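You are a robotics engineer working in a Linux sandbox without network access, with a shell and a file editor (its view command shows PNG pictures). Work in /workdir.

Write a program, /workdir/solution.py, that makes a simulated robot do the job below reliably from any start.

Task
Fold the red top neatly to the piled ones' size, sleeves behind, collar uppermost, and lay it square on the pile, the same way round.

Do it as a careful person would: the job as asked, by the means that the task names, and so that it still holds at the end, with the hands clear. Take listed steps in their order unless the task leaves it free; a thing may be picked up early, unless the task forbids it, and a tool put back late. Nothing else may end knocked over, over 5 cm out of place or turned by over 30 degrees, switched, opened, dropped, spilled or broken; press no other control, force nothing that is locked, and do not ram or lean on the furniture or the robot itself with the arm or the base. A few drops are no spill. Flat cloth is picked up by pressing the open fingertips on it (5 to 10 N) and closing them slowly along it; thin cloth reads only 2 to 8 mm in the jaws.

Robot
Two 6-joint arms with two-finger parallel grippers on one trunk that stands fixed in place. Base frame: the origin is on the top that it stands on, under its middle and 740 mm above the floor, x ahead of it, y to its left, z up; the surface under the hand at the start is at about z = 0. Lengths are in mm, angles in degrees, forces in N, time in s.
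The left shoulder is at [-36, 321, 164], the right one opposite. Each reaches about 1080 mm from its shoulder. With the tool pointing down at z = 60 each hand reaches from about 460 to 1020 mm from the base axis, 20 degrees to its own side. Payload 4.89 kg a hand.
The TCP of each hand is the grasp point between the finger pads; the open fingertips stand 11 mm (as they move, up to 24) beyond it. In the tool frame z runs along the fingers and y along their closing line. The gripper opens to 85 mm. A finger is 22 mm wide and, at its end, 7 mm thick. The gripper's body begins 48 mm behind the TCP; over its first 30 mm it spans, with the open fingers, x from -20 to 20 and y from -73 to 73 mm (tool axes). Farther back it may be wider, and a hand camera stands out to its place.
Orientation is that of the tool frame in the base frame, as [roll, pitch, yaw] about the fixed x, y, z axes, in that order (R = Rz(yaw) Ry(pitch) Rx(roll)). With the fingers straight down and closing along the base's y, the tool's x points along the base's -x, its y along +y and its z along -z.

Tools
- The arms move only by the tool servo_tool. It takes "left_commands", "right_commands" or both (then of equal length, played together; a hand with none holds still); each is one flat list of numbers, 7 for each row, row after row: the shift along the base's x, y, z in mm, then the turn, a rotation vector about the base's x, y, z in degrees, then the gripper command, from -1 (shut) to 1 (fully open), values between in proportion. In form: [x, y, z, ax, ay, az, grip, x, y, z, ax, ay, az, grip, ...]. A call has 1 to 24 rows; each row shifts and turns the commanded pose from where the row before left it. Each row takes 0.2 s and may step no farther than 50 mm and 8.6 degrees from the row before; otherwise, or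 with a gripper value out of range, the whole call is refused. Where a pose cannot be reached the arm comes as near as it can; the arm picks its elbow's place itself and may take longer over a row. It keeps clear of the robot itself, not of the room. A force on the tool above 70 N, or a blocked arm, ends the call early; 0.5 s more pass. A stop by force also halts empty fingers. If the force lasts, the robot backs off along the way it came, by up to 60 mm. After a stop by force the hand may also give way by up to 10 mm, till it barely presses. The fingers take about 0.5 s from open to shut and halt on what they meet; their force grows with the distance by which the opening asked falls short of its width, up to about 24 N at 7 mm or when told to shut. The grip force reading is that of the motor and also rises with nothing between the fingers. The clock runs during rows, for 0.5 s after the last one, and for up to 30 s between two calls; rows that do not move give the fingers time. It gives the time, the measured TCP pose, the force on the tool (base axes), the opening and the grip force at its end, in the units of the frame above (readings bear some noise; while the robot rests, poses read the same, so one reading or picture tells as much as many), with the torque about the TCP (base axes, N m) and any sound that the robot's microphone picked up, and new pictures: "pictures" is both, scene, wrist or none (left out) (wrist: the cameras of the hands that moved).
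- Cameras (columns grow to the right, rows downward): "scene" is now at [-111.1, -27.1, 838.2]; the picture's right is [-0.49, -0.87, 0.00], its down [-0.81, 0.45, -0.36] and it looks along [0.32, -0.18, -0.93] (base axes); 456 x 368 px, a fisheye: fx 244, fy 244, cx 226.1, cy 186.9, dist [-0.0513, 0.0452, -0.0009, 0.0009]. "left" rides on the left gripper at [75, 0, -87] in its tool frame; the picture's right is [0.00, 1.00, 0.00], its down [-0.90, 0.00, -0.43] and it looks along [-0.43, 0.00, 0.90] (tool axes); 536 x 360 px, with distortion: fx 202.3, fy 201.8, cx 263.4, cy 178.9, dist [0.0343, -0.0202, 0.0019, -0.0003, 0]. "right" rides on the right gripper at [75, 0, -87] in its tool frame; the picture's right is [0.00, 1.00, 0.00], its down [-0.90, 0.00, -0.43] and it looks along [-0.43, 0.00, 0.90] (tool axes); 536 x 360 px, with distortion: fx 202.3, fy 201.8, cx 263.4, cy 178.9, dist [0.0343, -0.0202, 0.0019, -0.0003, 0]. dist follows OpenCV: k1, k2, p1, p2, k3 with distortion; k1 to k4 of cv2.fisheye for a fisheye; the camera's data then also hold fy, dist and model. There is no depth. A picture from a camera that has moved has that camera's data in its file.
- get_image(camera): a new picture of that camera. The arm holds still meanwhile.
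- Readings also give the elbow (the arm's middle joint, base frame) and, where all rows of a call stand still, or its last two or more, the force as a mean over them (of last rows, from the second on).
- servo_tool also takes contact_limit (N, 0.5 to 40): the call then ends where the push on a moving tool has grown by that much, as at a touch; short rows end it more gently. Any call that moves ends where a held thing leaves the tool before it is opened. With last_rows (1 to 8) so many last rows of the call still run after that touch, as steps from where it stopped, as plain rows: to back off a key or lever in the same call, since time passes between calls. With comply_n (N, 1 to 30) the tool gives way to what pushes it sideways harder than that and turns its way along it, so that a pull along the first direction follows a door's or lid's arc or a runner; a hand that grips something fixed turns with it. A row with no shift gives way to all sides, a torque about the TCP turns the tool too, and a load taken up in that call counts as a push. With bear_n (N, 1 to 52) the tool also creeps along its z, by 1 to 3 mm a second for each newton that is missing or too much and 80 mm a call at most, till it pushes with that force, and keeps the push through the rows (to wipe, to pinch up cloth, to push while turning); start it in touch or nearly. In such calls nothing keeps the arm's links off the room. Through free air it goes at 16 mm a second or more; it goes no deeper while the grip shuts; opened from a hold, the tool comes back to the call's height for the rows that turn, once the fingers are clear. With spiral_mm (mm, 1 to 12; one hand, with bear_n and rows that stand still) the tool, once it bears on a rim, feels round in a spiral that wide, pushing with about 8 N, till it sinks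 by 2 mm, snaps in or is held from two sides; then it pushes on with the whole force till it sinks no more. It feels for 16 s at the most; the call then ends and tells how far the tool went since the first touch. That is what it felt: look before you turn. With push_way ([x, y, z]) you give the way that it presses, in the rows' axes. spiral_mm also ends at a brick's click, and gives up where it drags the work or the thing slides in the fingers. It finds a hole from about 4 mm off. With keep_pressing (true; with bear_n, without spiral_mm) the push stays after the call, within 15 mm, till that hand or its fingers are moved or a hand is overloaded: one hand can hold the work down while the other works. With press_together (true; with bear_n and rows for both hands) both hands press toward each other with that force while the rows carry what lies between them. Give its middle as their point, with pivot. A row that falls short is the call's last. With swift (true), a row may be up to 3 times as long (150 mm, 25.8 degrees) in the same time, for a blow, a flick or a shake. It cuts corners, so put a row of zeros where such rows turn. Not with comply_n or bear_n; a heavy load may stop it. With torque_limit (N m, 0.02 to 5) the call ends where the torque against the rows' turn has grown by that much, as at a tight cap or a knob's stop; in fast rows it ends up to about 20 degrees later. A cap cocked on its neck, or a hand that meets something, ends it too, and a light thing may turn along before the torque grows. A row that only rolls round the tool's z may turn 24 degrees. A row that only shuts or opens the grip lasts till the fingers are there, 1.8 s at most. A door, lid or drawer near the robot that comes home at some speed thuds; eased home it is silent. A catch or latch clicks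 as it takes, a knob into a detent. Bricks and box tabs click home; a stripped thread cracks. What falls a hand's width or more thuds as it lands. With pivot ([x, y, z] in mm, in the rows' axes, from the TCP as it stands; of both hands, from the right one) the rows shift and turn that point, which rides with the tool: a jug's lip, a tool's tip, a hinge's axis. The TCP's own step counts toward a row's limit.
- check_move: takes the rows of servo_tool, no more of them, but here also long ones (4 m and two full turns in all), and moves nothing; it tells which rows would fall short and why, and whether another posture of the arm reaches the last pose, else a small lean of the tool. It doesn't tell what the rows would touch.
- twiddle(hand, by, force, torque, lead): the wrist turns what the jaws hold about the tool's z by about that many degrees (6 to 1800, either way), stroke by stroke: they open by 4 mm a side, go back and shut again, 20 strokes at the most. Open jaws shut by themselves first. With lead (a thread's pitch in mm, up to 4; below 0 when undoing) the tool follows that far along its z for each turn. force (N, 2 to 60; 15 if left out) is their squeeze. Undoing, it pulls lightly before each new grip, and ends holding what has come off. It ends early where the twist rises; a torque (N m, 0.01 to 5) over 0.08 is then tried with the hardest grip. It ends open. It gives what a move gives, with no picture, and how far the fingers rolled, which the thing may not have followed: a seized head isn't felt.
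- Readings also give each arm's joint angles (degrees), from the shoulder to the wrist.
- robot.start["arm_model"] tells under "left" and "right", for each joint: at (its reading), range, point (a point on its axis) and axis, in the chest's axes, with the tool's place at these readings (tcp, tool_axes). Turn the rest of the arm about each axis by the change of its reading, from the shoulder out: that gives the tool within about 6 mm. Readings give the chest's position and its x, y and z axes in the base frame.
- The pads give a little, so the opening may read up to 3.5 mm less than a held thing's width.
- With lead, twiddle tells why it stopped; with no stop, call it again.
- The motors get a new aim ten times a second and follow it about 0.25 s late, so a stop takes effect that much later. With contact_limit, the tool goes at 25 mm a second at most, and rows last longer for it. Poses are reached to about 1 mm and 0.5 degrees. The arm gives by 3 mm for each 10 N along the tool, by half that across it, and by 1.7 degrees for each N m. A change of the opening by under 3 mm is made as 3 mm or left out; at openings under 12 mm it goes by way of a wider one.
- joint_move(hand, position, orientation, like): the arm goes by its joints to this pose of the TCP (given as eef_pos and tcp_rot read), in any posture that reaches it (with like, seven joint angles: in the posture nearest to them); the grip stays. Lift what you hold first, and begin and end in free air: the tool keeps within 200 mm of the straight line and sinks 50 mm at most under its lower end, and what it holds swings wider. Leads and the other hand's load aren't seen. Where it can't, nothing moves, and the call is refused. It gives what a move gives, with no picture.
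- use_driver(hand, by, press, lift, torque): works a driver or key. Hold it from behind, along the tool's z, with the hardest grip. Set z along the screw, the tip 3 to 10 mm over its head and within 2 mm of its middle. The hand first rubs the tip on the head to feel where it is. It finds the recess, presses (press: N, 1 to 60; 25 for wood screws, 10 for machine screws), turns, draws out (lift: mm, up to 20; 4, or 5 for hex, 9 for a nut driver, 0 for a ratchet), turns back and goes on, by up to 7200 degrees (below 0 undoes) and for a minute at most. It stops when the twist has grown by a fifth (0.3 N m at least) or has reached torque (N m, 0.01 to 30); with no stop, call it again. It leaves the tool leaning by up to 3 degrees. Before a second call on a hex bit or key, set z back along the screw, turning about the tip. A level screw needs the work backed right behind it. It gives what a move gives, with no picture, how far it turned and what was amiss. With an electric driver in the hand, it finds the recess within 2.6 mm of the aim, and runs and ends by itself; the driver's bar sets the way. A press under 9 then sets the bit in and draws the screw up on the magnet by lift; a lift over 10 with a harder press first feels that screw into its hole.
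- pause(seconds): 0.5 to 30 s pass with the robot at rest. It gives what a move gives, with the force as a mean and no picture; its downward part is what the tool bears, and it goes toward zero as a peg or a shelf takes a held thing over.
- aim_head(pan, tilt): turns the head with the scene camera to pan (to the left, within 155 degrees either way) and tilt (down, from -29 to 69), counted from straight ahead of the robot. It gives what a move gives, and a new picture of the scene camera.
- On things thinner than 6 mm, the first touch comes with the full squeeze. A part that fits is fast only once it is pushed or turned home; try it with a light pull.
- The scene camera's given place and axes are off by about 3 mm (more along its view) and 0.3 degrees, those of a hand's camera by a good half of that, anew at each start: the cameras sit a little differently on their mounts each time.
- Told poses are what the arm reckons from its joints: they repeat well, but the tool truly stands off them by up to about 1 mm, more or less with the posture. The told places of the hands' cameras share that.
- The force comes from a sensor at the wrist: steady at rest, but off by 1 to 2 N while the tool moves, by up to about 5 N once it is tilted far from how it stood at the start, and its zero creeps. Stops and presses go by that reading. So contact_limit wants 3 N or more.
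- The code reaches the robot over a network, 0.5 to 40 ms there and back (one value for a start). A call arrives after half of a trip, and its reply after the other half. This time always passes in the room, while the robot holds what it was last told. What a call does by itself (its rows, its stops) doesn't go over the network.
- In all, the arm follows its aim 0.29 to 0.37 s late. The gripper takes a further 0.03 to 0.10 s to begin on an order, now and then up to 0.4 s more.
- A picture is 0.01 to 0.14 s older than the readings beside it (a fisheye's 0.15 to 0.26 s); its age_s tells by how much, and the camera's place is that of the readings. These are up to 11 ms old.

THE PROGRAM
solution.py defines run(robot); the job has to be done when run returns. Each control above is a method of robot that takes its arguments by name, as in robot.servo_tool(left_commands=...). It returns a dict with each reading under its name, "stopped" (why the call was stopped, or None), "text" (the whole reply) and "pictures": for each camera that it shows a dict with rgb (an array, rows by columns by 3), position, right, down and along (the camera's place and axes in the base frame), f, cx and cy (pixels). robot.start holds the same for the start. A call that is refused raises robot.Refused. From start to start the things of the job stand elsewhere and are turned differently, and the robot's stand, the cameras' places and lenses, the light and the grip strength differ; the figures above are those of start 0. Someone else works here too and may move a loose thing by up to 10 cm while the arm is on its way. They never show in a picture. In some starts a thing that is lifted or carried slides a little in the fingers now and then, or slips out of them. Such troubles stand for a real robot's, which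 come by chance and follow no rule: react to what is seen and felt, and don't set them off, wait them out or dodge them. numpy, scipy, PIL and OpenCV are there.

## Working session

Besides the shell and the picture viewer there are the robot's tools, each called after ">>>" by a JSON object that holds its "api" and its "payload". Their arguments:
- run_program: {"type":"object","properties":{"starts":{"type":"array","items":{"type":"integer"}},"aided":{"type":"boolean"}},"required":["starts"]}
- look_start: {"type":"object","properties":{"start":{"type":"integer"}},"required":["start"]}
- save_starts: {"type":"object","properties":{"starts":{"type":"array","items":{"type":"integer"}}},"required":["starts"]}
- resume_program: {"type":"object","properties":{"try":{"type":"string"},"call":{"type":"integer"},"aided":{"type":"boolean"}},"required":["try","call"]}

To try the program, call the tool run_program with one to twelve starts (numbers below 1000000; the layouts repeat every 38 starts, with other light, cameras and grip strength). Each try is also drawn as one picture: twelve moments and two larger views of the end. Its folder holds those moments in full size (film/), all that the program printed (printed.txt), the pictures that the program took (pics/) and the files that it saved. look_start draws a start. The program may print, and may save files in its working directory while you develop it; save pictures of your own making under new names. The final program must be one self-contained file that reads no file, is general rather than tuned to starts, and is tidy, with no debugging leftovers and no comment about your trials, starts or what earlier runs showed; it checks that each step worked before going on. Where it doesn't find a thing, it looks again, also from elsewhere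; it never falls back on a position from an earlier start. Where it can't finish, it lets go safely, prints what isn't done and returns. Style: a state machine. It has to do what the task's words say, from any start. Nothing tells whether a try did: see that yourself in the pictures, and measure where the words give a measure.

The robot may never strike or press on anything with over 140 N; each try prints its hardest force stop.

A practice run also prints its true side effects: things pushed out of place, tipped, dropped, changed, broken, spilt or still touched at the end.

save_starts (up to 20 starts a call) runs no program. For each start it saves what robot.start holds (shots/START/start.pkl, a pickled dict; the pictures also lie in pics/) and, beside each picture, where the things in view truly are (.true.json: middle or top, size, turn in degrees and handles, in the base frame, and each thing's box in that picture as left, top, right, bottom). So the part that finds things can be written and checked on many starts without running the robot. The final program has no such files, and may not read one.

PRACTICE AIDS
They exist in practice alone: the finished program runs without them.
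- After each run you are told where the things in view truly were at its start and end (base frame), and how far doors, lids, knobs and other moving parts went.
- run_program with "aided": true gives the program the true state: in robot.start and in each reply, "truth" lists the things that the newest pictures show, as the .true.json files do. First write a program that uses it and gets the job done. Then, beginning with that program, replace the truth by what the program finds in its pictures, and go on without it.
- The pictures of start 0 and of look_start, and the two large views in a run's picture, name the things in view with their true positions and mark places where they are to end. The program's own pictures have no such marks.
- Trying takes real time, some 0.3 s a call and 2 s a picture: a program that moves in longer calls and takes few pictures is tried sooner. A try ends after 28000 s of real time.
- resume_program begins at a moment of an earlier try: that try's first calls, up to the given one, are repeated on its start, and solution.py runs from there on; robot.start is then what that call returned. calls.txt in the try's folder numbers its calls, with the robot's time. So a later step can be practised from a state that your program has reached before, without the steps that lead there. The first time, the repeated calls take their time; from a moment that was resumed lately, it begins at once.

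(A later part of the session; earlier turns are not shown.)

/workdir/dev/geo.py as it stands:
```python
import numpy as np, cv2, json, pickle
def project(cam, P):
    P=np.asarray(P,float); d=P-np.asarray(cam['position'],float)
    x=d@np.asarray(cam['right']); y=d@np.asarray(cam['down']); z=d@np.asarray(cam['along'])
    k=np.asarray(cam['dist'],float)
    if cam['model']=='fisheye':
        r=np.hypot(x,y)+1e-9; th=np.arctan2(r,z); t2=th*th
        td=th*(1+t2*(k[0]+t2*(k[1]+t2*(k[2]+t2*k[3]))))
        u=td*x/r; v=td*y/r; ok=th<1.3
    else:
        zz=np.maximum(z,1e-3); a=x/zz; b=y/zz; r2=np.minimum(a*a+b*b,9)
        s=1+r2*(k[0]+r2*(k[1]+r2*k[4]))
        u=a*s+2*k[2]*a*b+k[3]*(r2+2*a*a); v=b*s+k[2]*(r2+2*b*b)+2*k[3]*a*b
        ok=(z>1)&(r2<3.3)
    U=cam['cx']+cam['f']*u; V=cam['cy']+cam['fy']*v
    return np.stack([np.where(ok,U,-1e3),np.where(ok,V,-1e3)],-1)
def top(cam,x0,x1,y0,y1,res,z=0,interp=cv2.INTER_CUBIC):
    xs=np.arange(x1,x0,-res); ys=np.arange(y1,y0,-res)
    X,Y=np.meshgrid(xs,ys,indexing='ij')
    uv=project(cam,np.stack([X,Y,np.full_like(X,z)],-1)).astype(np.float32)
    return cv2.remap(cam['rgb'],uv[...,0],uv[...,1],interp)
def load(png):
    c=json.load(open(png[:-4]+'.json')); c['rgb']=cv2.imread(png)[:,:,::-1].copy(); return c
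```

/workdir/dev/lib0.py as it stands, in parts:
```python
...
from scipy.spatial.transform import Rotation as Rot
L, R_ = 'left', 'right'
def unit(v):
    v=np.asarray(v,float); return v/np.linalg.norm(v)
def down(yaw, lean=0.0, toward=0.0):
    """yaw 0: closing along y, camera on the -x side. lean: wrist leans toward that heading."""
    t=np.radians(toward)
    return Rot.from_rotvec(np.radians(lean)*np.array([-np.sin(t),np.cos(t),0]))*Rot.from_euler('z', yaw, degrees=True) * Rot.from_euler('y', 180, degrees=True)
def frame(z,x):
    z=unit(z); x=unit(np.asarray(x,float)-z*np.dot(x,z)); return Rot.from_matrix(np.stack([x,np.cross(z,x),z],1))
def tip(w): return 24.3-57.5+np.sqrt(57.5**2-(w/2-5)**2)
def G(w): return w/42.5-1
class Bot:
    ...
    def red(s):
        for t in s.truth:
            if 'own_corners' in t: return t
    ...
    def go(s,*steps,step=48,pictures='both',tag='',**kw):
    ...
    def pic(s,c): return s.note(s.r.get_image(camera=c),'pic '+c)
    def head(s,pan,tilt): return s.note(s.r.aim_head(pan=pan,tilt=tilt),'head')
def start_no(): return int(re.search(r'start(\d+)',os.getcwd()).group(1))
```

View /workdir/dev/v.png

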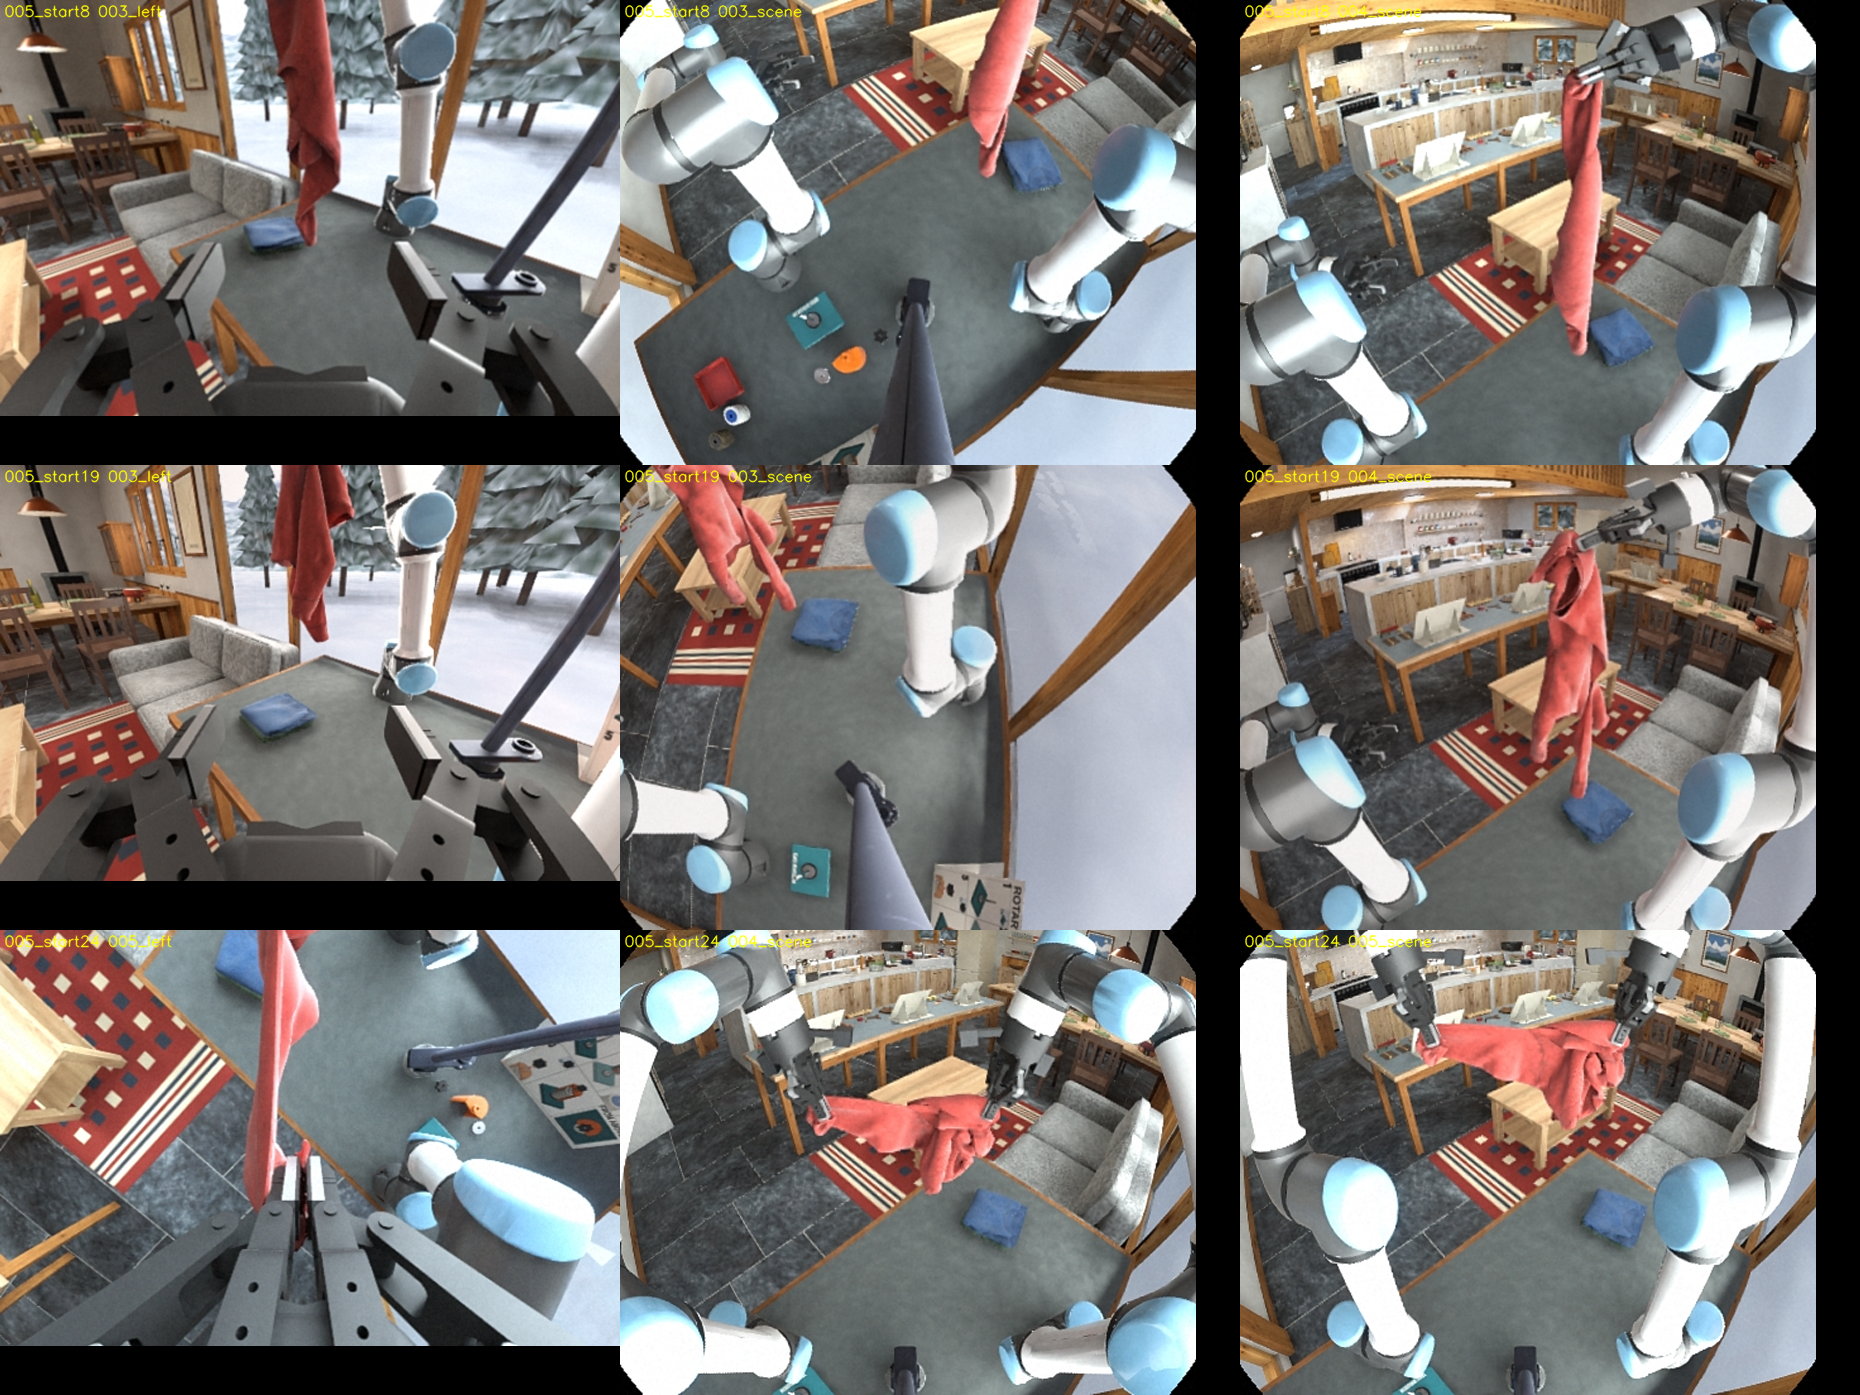

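```bash
cd /workdir && cat > dev/st.py <<'EOF'
import sys; sys.path.insert(0,'dev')
from geo import *
ims=[]
for f in ['runs/004_start1/pics/000_scene.png','runs/004_start1/pics/001_scene.png','runs/004_start1/pics/006_scene.png','runs/005_start8/pics/000_scene.png','runs/005_start8/pics/003_scene.png','runs/005_start24/pics/000_scene.png','runs/005_start24/pics/003_scene.png','shots/4/pics/000_scene.png']:
    c=load(f); x0,x1,y0,y1,res=-330.,170.,50.,550.,1.1
    im=top(c,x0,x1,y0,y1,res,z=20)[:,:,::-1].copy()
    for v in range(-300,171,100): cv2.line(im,(0,int((x1-v)/res)),(999,int((x1-v)/res)),(0,255,255)); cv2.putText(im,str(v),(0,int((x1-v)/res)),0,.4,(0,255,255))
    for v in range(100,551,100): cv2.line(im,(int((y1-v)/res),0),(int((y1-v)/res),999),(0,255,255)); cv2.putText(im,str(v),(int((y1-v)/res),12),0,.4,(0,255,255))
    ims.append(im)
cv2.imwrite('dev/v.png',np.vstack([np.hstack(ims[i:i+4]) for i in range(0,8,4)]))
import glob
for s in range(38):
    o={}
    for f in glob.glob(f'shots/{s}/pics/*.true.json'):
        for x in json.load(open(f))['things']:
            if x['name'] in('brush stand','star knob'): o[x['name']]=(x['centre'],x['yaw'])
    if o: print(s,o)
EOF
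python3 dev/st.py
```

```text
0 {'star knob': ([400.0, -460.0, 12.0], -90.0), 'brush stand': ([260.0, -590.0, 66.0], -90.0)}
21 {'star knob': ([400.0, -460.0, 12.0], -90.0), 'brush stand': ([260.0, -590.0, 66.0], -90.0)}
```

View /workdir/dev/v.png

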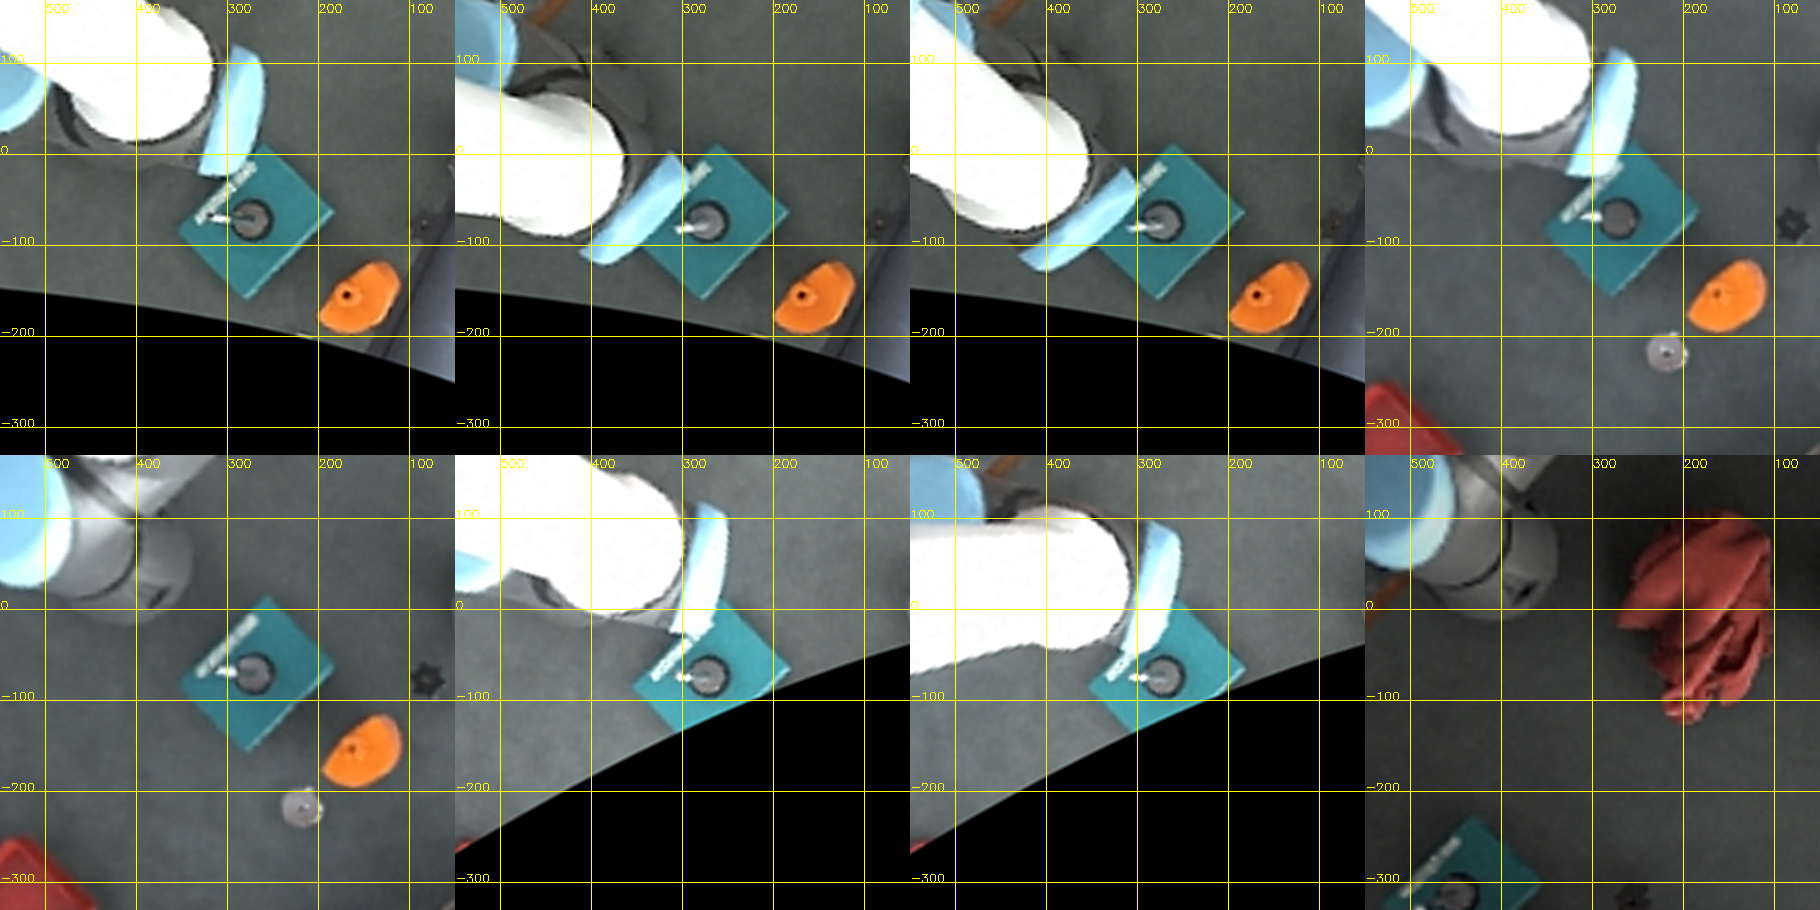

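```bash
cd /workdir && python3 - <<'EOF'
s=open('dev/lib0.py').read()
s=s.replace("L, R_ = 'left', 'right'","""L, R_ = 'left', 'right'
import builtins
_log=open('log.txt','a')
def print(*a,**k):
    k.pop('flush',None); builtins.print(*a,file=_log,flush=True,**k)""")
s=s.replace("def tip(w)","""def side(hd,pitch):
    h,p=np.radians([hd,pitch]); return frame((np.cos(h)*np.cos(p),np.sin(h)*np.cos(p),-np.sin(p)),(np.cos(h)*np.sin(p),np.sin(h)*np.sin(p),np.cos(p)))
def tip(w)""")
open('dev/lib0.py','w').write(s)
EOF
cat > dev/e2.py <<'EOF'
def heapxy(t,q):
    a0,b0=np.array([400,-45.]),np.array([171,-29.]); a,b=[np.array(c[:2]) for c in t['own_corners'][:2]]
    z=complex(*(b-a))/complex(*(b0-a0)); z/=abs(z); v=complex(*(np.array(q)-a0))*z
    return a+[v.real,v.imag], np.degrees(np.angle(z))
def wrap(a,c=0,per=180): return (a-c+per/2)%per-per/2+c
HD={L:-60,R_:60}
def catch(b,h,P):
    o={L:R_,R_:L}[h]
    b.pic('scene'); b.pic(h)
    c=min(b.red()['own_corners'][:2],key=lambda c:c[2]); c=np.array(c,float)
    hold=b.p[o]
    c[:2]=0.5*(c[:2]+hold[:2]) if 0 else c[:2]
    Rr=side(HD[h],20); z=Rr.apply([0,0,1])
    g=c+[0,0,22]
    b.go({h:(g-z*90,Rr,85)},dict(n=3),tag='pre')
    c=np.array(min(b.red()['own_corners'][:2],key=lambda c:c[2]),float); g=c+[0,0,22]
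    b.go({h:(g+z*5,Rr,85),'n':3},tag='in')
    b.go({h:(g+z*3,Rr,0),'n':1},{h:(g,None,0),'n':2},tag='shut')
def run(robot):
    b=Bot(robot); s=start_no(); t=b.red(); print(t)
    if s in (1,2):
        b.go(dict(right=((450,-600,340),None,None)),pictures=None)
        for j in range(22,62,2):
            a=np.radians(j); p=np.array([60,420])+134*np.array([-np.sin(a),-np.cos(a)])+520*np.array([np.cos(a),-np.sin(a)])
            r=b.go(dict(left=((*p,300),None,None),step=30),pictures=None)
            if 'leant' in r['text']: break
        b.go(dict(left=((550,200,300),None,None)))
        return
    lay0=s in (0,21)
    P=np.array((520,0,0.)) if lay0 else np.array((400,40,0.))
    b.head(0,50)
    park=((P[0]-20,330,330),side(-60,20),85)
    if s in (0,8,16,5):
        p2,a=heapxy(t,(184,-27)); a=wrap(a)
        b.go(dict(right=((*p2,130),down(a),55),left=park))
        b.go(dict(right=((*p2,22),None,None),step=30),dict(right=((*p2,23),None,0),n=3),dict(n=1))
        b.go(dict(right=((*p2,200),None,None)),dict(right=(P+[0,0,890],side(60,30),None)))
        catch(b,L,P)
    else:
        p2,a=heapxy(t,(290,5)); a=wrap(a+90,-45)
        b.go(dict(right=((*p2,130),down(a),45),left=park))
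        b.go(dict(right=((*p2,55),None,None),step=30),dict(right=((*p2,54),None,0),n=3),dict(n=1))
        b.go(dict(right=((*p2,200),None,None)),dict(right=(P+[0,0,720],side(60,40),None)))
        catch(b,L,P)
        b.go(dict(right=(P+[0,-150,600],None,None),left=(P+[0,60,560],side(-60,30),None)),dict(right=(P+[0,-200,600],None,85),n=3),dict(right=(P+[-20,-330,400],side(60,20),85),left=(P+[0,0,890],None,None)),tag='swap')
        catch(b,R_,P)
    hd=0 if lay0 else -15
    e=np.array([np.cos(np.radians(hd)),np.sin(np.radians(hd)),0]); n=np.array([-e[1],e[0],0])
    C=np.array([430,20,0.]) if lay0 else np.array([380,0,0.])
    def T(c,z,half,pitch=50): return dict(left=(c+n*half+[0,0,z],side(hd-90,pitch),None),right=(c-n*half+[0,0,z],side(hd+90,pitch),None))
    b.go(T(C+e*30,520,290),dict(n=2),tag='T')
    for half in (320,340,355,370):
        r=b.go(T(C+e*30,520,half),tag='T%d'%half)
        f=(np.array(r['right_wrist_force'])-r['left_wrist_force'])@n/2
        b.half=half
        if s==5 and half==320: break
        if half==320: f0=f
        elif f-f0>2.5: break
    if lay0:
        b.go(T(C-e*10,400,half),{**T(C+e*330,45,half),'step':30},tag='lay')
    else:
        b.go(T(C-e*200,400,half),{**T(C+e*90,90,half),'step':30},tag='lay')
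    b.go(dict(left=(b.p[L]+[0,0,1],None,60),right=(b.p[R_]+[0,0,1],None,60),n=3),dict(left=(b.p[L]+n*50+[0,0,80],None,85),right=(b.p[R_]-n*50+[0,0,80],None,85)),tag='let go')
    c=np.array(b.red()['centre'],float)
    b.go(dict(right=((c[0]+10,c[1]-20,330),down(0),85),left=((500,450,350),None,None)),tag='look')
    k=np.array(b.red()['neck'],float)
    b.go(dict(right=((k[0]-20,k[1],150),down(0),85)),tag='look')
EOF
cat dev/lib0.py dev/e2.py > solution.py
```

```text
(no output)
```

>>> {"api": "run_program", "payload": {"starts": [0,21,8,16,5,11,18,32,1,2], "aided": true}}

```text
start 0: the program ran to its end; ended at 39 s after 18 calls; force stops 0; side effects: none; picture: runs/006_start0/film.png
truly, at the start (base frame, mm): red thermal top middle [183.0, -75.0, 27.0], its own corners (two of the hem, then the upper outer ends) [[136.0, 9.0, 2.0], [264.0, -181.0, 4.0], [191.0, -127.0, 1.0], [167.0, -67.0, 1.0]], the middle of its top edge [272.0, -85.0, 2.0], 16% lying open; dust guard middle [412.0, -560.0, 46.0], turned -90.0 degrees; clamp disc middle [400.0, -660.0, 6.0], turned -90.0 degrees; leaflet middle [688.0, -750.0, 133.0], turned -90.0 degrees; star knob middle [400.0, -460.0, 12.0], turned -90.0 degrees; brush stand middle [260.0, -590.0, 66.0], turned -90.0 degrees; folded blue thermal top middle [266.0, 172.0, 39.0], turned -80.0 degrees; folded green thermal top middle [248.0, 186.0, 13.0], turned -83.0 degrees; new brush drum middle [370.0, -950.0, 35.0], turned -90.0 degrees
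truly, at the end (base frame, mm): red thermal top middle [700.0, -20.0, 8.0], its own corners (two of the hem, then the upper outer ends) [[761.0, 377.0, 2.0], [754.0, -355.0, 4.0], [639.0, -187.0, 1.0], [659.0, 134.0, 1.0]], the middle of its top edge [603.0, -23.0, 2.0], 59% lying open; folded blue thermal top middle [266.0, 172.0, 39.0], turned -80.0 degrees; folded green thermal top middle [248.0, 186.0, 13.0], turned -83.0 degrees

start 21: the program ran to its end; ended at 54 s after 24 calls; force stops 0; side effects: none; picture: runs/006_start21/film.png
truly, at the start (base frame, mm): red thermal top middle [193.0, -160.0, 27.0], its own corners (two of the hem, then the upper outer ends) [[141.0, -79.0, 2.0], [282.0, -260.0, 4.0], [205.0, -211.0, 1.0], [177.0, -153.0, 1.0]], the middle of its top edge [283.0, -164.0, 2.0], 16% lying open; dust guard middle [412.0, -560.0, 46.0], turned -90.0 degrees; star knob middle [400.0, -460.0, 12.0], turned -90.0 degrees; clamp disc middle [400.0, -660.0, 6.0], turned -90.0 degrees; brush stand middle [260.0, -590.0, 66.0], turned -90.0 degrees; leaflet middle [688.0, -750.0, 133.0], turned -90.0 degrees; folded blue thermal top middle [251.0, 195.0, 39.0], turned -82.0 degrees
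truly, at the end (base frame, mm): red thermal top middle [659.0, 9.0, 8.0], its own corners (two of the hem, then the upper outer ends) [[762.0, -335.0, 4.0], [799.0, 402.0, 6.0], [568.0, 188.0, 1.0], [536.0, -139.0, 6.0]], the middle of its top edge [516.0, 31.0, 2.0], 57% lying open; folded blue thermal top middle [251.0, 195.0, 39.0], turned -82.0 degrees; folded green thermal top middle [233.0, 209.0, 13.0], turned -85.0 degrees

start 8: the program ran to its end; ended at 38 s after 18 calls; force stops 0; side effects: none; picture: runs/006_start8/film.png
truly, at the start (base frame, mm): red thermal top middle [323.0, -18.0, 27.0], its own corners (two of the hem, then the upper outer ends) [[405.0, -68.0, 2.0], [199.0, 33.0, 4.0], [290.0, 23.0, 1.0], [340.0, -17.0, 1.0]], the middle of its top edge [240.0, -54.0, 2.0], 16% lying open; folded blue thermal top middle [535.0, -323.0, 39.0], turned 116.0 degrees; folded green thermal top middle [541.0, -332.0, 13.0], turned 113.0 degrees
truly, at the end (base frame, mm): red thermal top middle [293.0, -396.0, 21.0], its own corners (two of the hem, then the upper outer ends) [[328.0, -153.0, 2.0], [377.0, -563.0, 4.0], [279.0, -502.0, 2.0], [344.0, -309.0, 1.0]], the middle of its top edge [324.0, -440.0, 2.0], 27% lying open; folded blue thermal top middle [535.0, -323.0, 39.0], turned 116.0 degrees; folded green thermal top middle [541.0, -332.0, 13.0], turned 113.0 degrees

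start 16: the program ran to its end; ended at 44 s after 18 calls; force stops 0; side effects: none; picture: runs/006_start16/film.png
truly, at the start (base frame, mm): red thermal top middle [289.0, 29.0, 27.0], its own corners (two of the hem, then the upper outer ends) [[384.0, 13.0, 2.0], [155.0, 32.0, 4.0], [243.0, 55.0, 1.0], [305.0, 36.0, 1.0]], the middle of its top edge [225.0, -35.0, 2.0], 16% lying open; folded blue thermal top middle [482.0, -193.0, 39.0], turned 141.0 degrees; folded green thermal top middle [504.0, -191.0, 13.0], turned 138.0 degrees
truly, at the end (base frame, mm): red thermal top middle [315.0, -385.0, 21.0], its own corners (two of the hem, then the upper outer ends) [[406.0, -94.0, 10.0], [399.0, -430.0, 4.0], [242.0, -395.0, 5.0], [308.0, -391.0, 1.0]], the middle of its top edge [272.0, -460.0, 2.0], 26% lying open; folded blue thermal top middle [482.0, -193.0, 39.0], turned 141.0 degrees; folded green thermal top middle [504.0, -191.0, 13.0], turned 138.0 degrees

start 5: the program ran to its end; ended at 28 s after 15 calls; force stops 0; side effects: none; picture: runs/006_start5/film.png
truly, at the start (base frame, mm): red thermal top middle [305.0, 56.0, 27.0], its own corners (two of the hem, then the upper outer ends) [[393.0, 17.0, 2.0], [177.0, 93.0, 4.0], [268.0, 93.0, 1.0], [323.0, 59.0, 1.0]], the middle of its top edge [228.0, 11.0, 2.0], 16% lying open; folded blue thermal top middle [564.0, -253.0, 39.0], turned 168.0 degrees; folded green thermal top middle [583.0, -251.0, 13.0], turned 166.0 degrees
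truly, at the end (base frame, mm): red thermal top middle [317.0, -295.0, 30.0], its own corners (two of the hem, then the upper outer ends) [[370.0, -10.0, 5.0], [328.0, -310.0, 48.0], [265.0, -336.0, 63.0], [356.0, -324.0, 1.0]], the middle of its top edge [297.0, -417.0, 19.0], 22% lying open; folded blue thermal top middle [564.0, -253.0, 39.0], turned 168.0 degrees; folded green thermal top middle [583.0, -251.0, 13.0], turned 166.0 degrees

start 11: the program ran to its end; ended at 46 s after 24 calls; force stops 0; side effects: none; picture: runs/006_start11/film.png
truly, at the start (base frame, mm): red thermal top middle [258.0, 39.0, 27.0], its own corners (two of the hem, then the upper outer ends) [[330.0, -25.0, 2.0], [147.0, 113.0, 4.0], [233.0, 85.0, 1.0], [276.0, 37.0, 1.0]], the middle of its top edge [170.0, 19.0, 2.0], 16% lying open; folded blue thermal top middle [565.0, -275.0, 39.0], turned 132.0 degrees; folded green thermal top middle [577.0, -281.0, 13.0], turned 130.0 degrees
truly, at the end (base frame, mm): red thermal top middle [438.0, 38.0, 23.0], its own corners (two of the hem, then the upper outer ends) [[455.0, 67.0, 3.0], [294.0, -11.0, 3.0], [413.0, -5.0, 2.0], [354.0, 92.0, 1.0]], the middle of its top edge [409.0, 8.0, 2.0], 23% lying open; folded blue thermal top middle [565.0, -275.0, 39.0], turned 132.0 degrees; folded green thermal top middle [577.0, -281.0, 13.0], turned 130.0 degrees

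start 18: the program ran to its end; ended at 50 s after 24 calls; force stops 0; side effects: none; picture: runs/006_start18/film.png
truly, at the start (base frame, mm): red thermal top middle [246.0, 35.0, 27.0], its own corners (two of the hem, then the upper outer ends) [[297.0, -46.0, 2.0], [159.0, 137.0, 4.0], [235.0, 87.0, 1.0], [262.0, 28.0, 1.0]], the middle of its top edge [156.0, 41.0, 2.0], 16% lying open; folded blue thermal top middle [549.0, -204.0, 39.0], turned 168.0 degrees; folded green thermal top middle [569.0, -203.0, 13.0], turned 166.0 degrees
truly, at the end (base frame, mm): red thermal top middle [446.0, 33.0, 23.0], its own corners (two of the hem, then the upper outer ends) [[364.0, 10.0, 2.0], [355.0, 164.0, 4.0], [400.0, 82.0, 1.0], [486.0, 18.0, 7.0]], the middle of its top edge [415.0, 79.0, 9.0], 19% lying open; folded blue thermal top middle [549.0, -204.0, 39.0], turned 168.0 degrees; folded green thermal top middle [569.0, -203.0, 13.0], turned 166.0 degrees

start 32: the program ran to its end; ended at 54 s after 24 calls; force stops 0; side effects: thermal top on the floor; picture: runs/006_start32/film.png
truly, at the start (base frame, mm): red thermal top middle [299.0, 19.0, 27.0], its own corners (two of the hem, then the upper outer ends) [[389.0, -17.0, 2.0], [169.0, 50.0, 4.0], [260.0, 54.0, 1.0], [316.0, 23.0, 1.0]], the middle of its top edge [223.0, -29.0, 2.0], 16% lying open; folded blue thermal top middle [530.0, -248.0, 39.0], turned 161.0 degrees; folded green thermal top middle [553.0, -244.0, 13.0], turned 158.0 degrees
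truly, at the end (base frame, mm): red thermal top middle [477.0, 438.0, -720.0], its own corners (two of the hem, then the upper outer ends) [[446.0, 301.0, -738.0], [527.0, 664.0, -738.0], [544.0, 443.0, -731.0], [427.0, 436.0, -739.0]], the middle of its top edge [506.0, 384.0, -725.0], 26% lying open

start 1: the program ran to its end; ended at 7 s after 5 calls; force stops 0; side effects: none; picture: runs/006_start1/film.png
truly, at the start (base frame, mm): red thermal top middle [305.0, -30.0, 27.0], its own corners (two of the hem, then the upper outer ends) [[400.0, -45.0, 2.0], [171.0, -29.0, 4.0], [259.0, -5.0, 1.0], [321.0, -23.0, 1.0]], the middle of its top edge [242.0, -95.0, 2.0], 16% lying open; folded blue thermal top middle [568.0, -310.0, 39.0], turned 118.0 degrees; folded green thermal top middle [574.0, -319.0, 13.0], turned 115.0 degrees
truly, at the end (base frame, mm): red thermal top middle [305.0, -30.0, 27.0], its own corners (two of the hem, then the upper outer ends) [[400.0, -45.0, 2.0], [171.0, -29.0, 4.0], [259.0, -5.0, 1.0], [321.0, -23.0, 1.0]], the middle of its top edge [242.0, -95.0, 2.0], 16% lying open; folded blue thermal top middle [568.0, -310.0, 39.0], turned 118.0 degrees

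start 2: the program ran to its end; ended at 16 s after 13 calls; force stops 0; side effects: none; picture: runs/006_start2/film.png
truly, at the start (base frame, mm): red thermal top middle [295.0, 11.0, 27.0], its own corners (two of the hem, then the upper outer ends) [[382.0, -30.0, 2.0], [167.0, 51.0, 4.0], [258.0, 49.0, 1.0], [312.0, 14.0, 1.0]], the middle of its top edge [216.0, -32.0, 2.0], 16% lying open; folded blue thermal top middle [490.0, -193.0, 39.0], turned 113.0 degrees; folded green thermal top middle [495.0, -203.0, 13.0], turned 110.0 degrees
truly, at the end (base frame, mm): red thermal top middle [295.0, 11.0, 27.0], its own corners (two of the hem, then the upper outer ends) [[382.0, -30.0, 2.0], [167.0, 51.0, 4.0], [258.0, 49.0, 1.0], [312.0, 14.0, 1.0]], the middle of its top edge [216.0, -32.0, 2.0], 16% lying open
```

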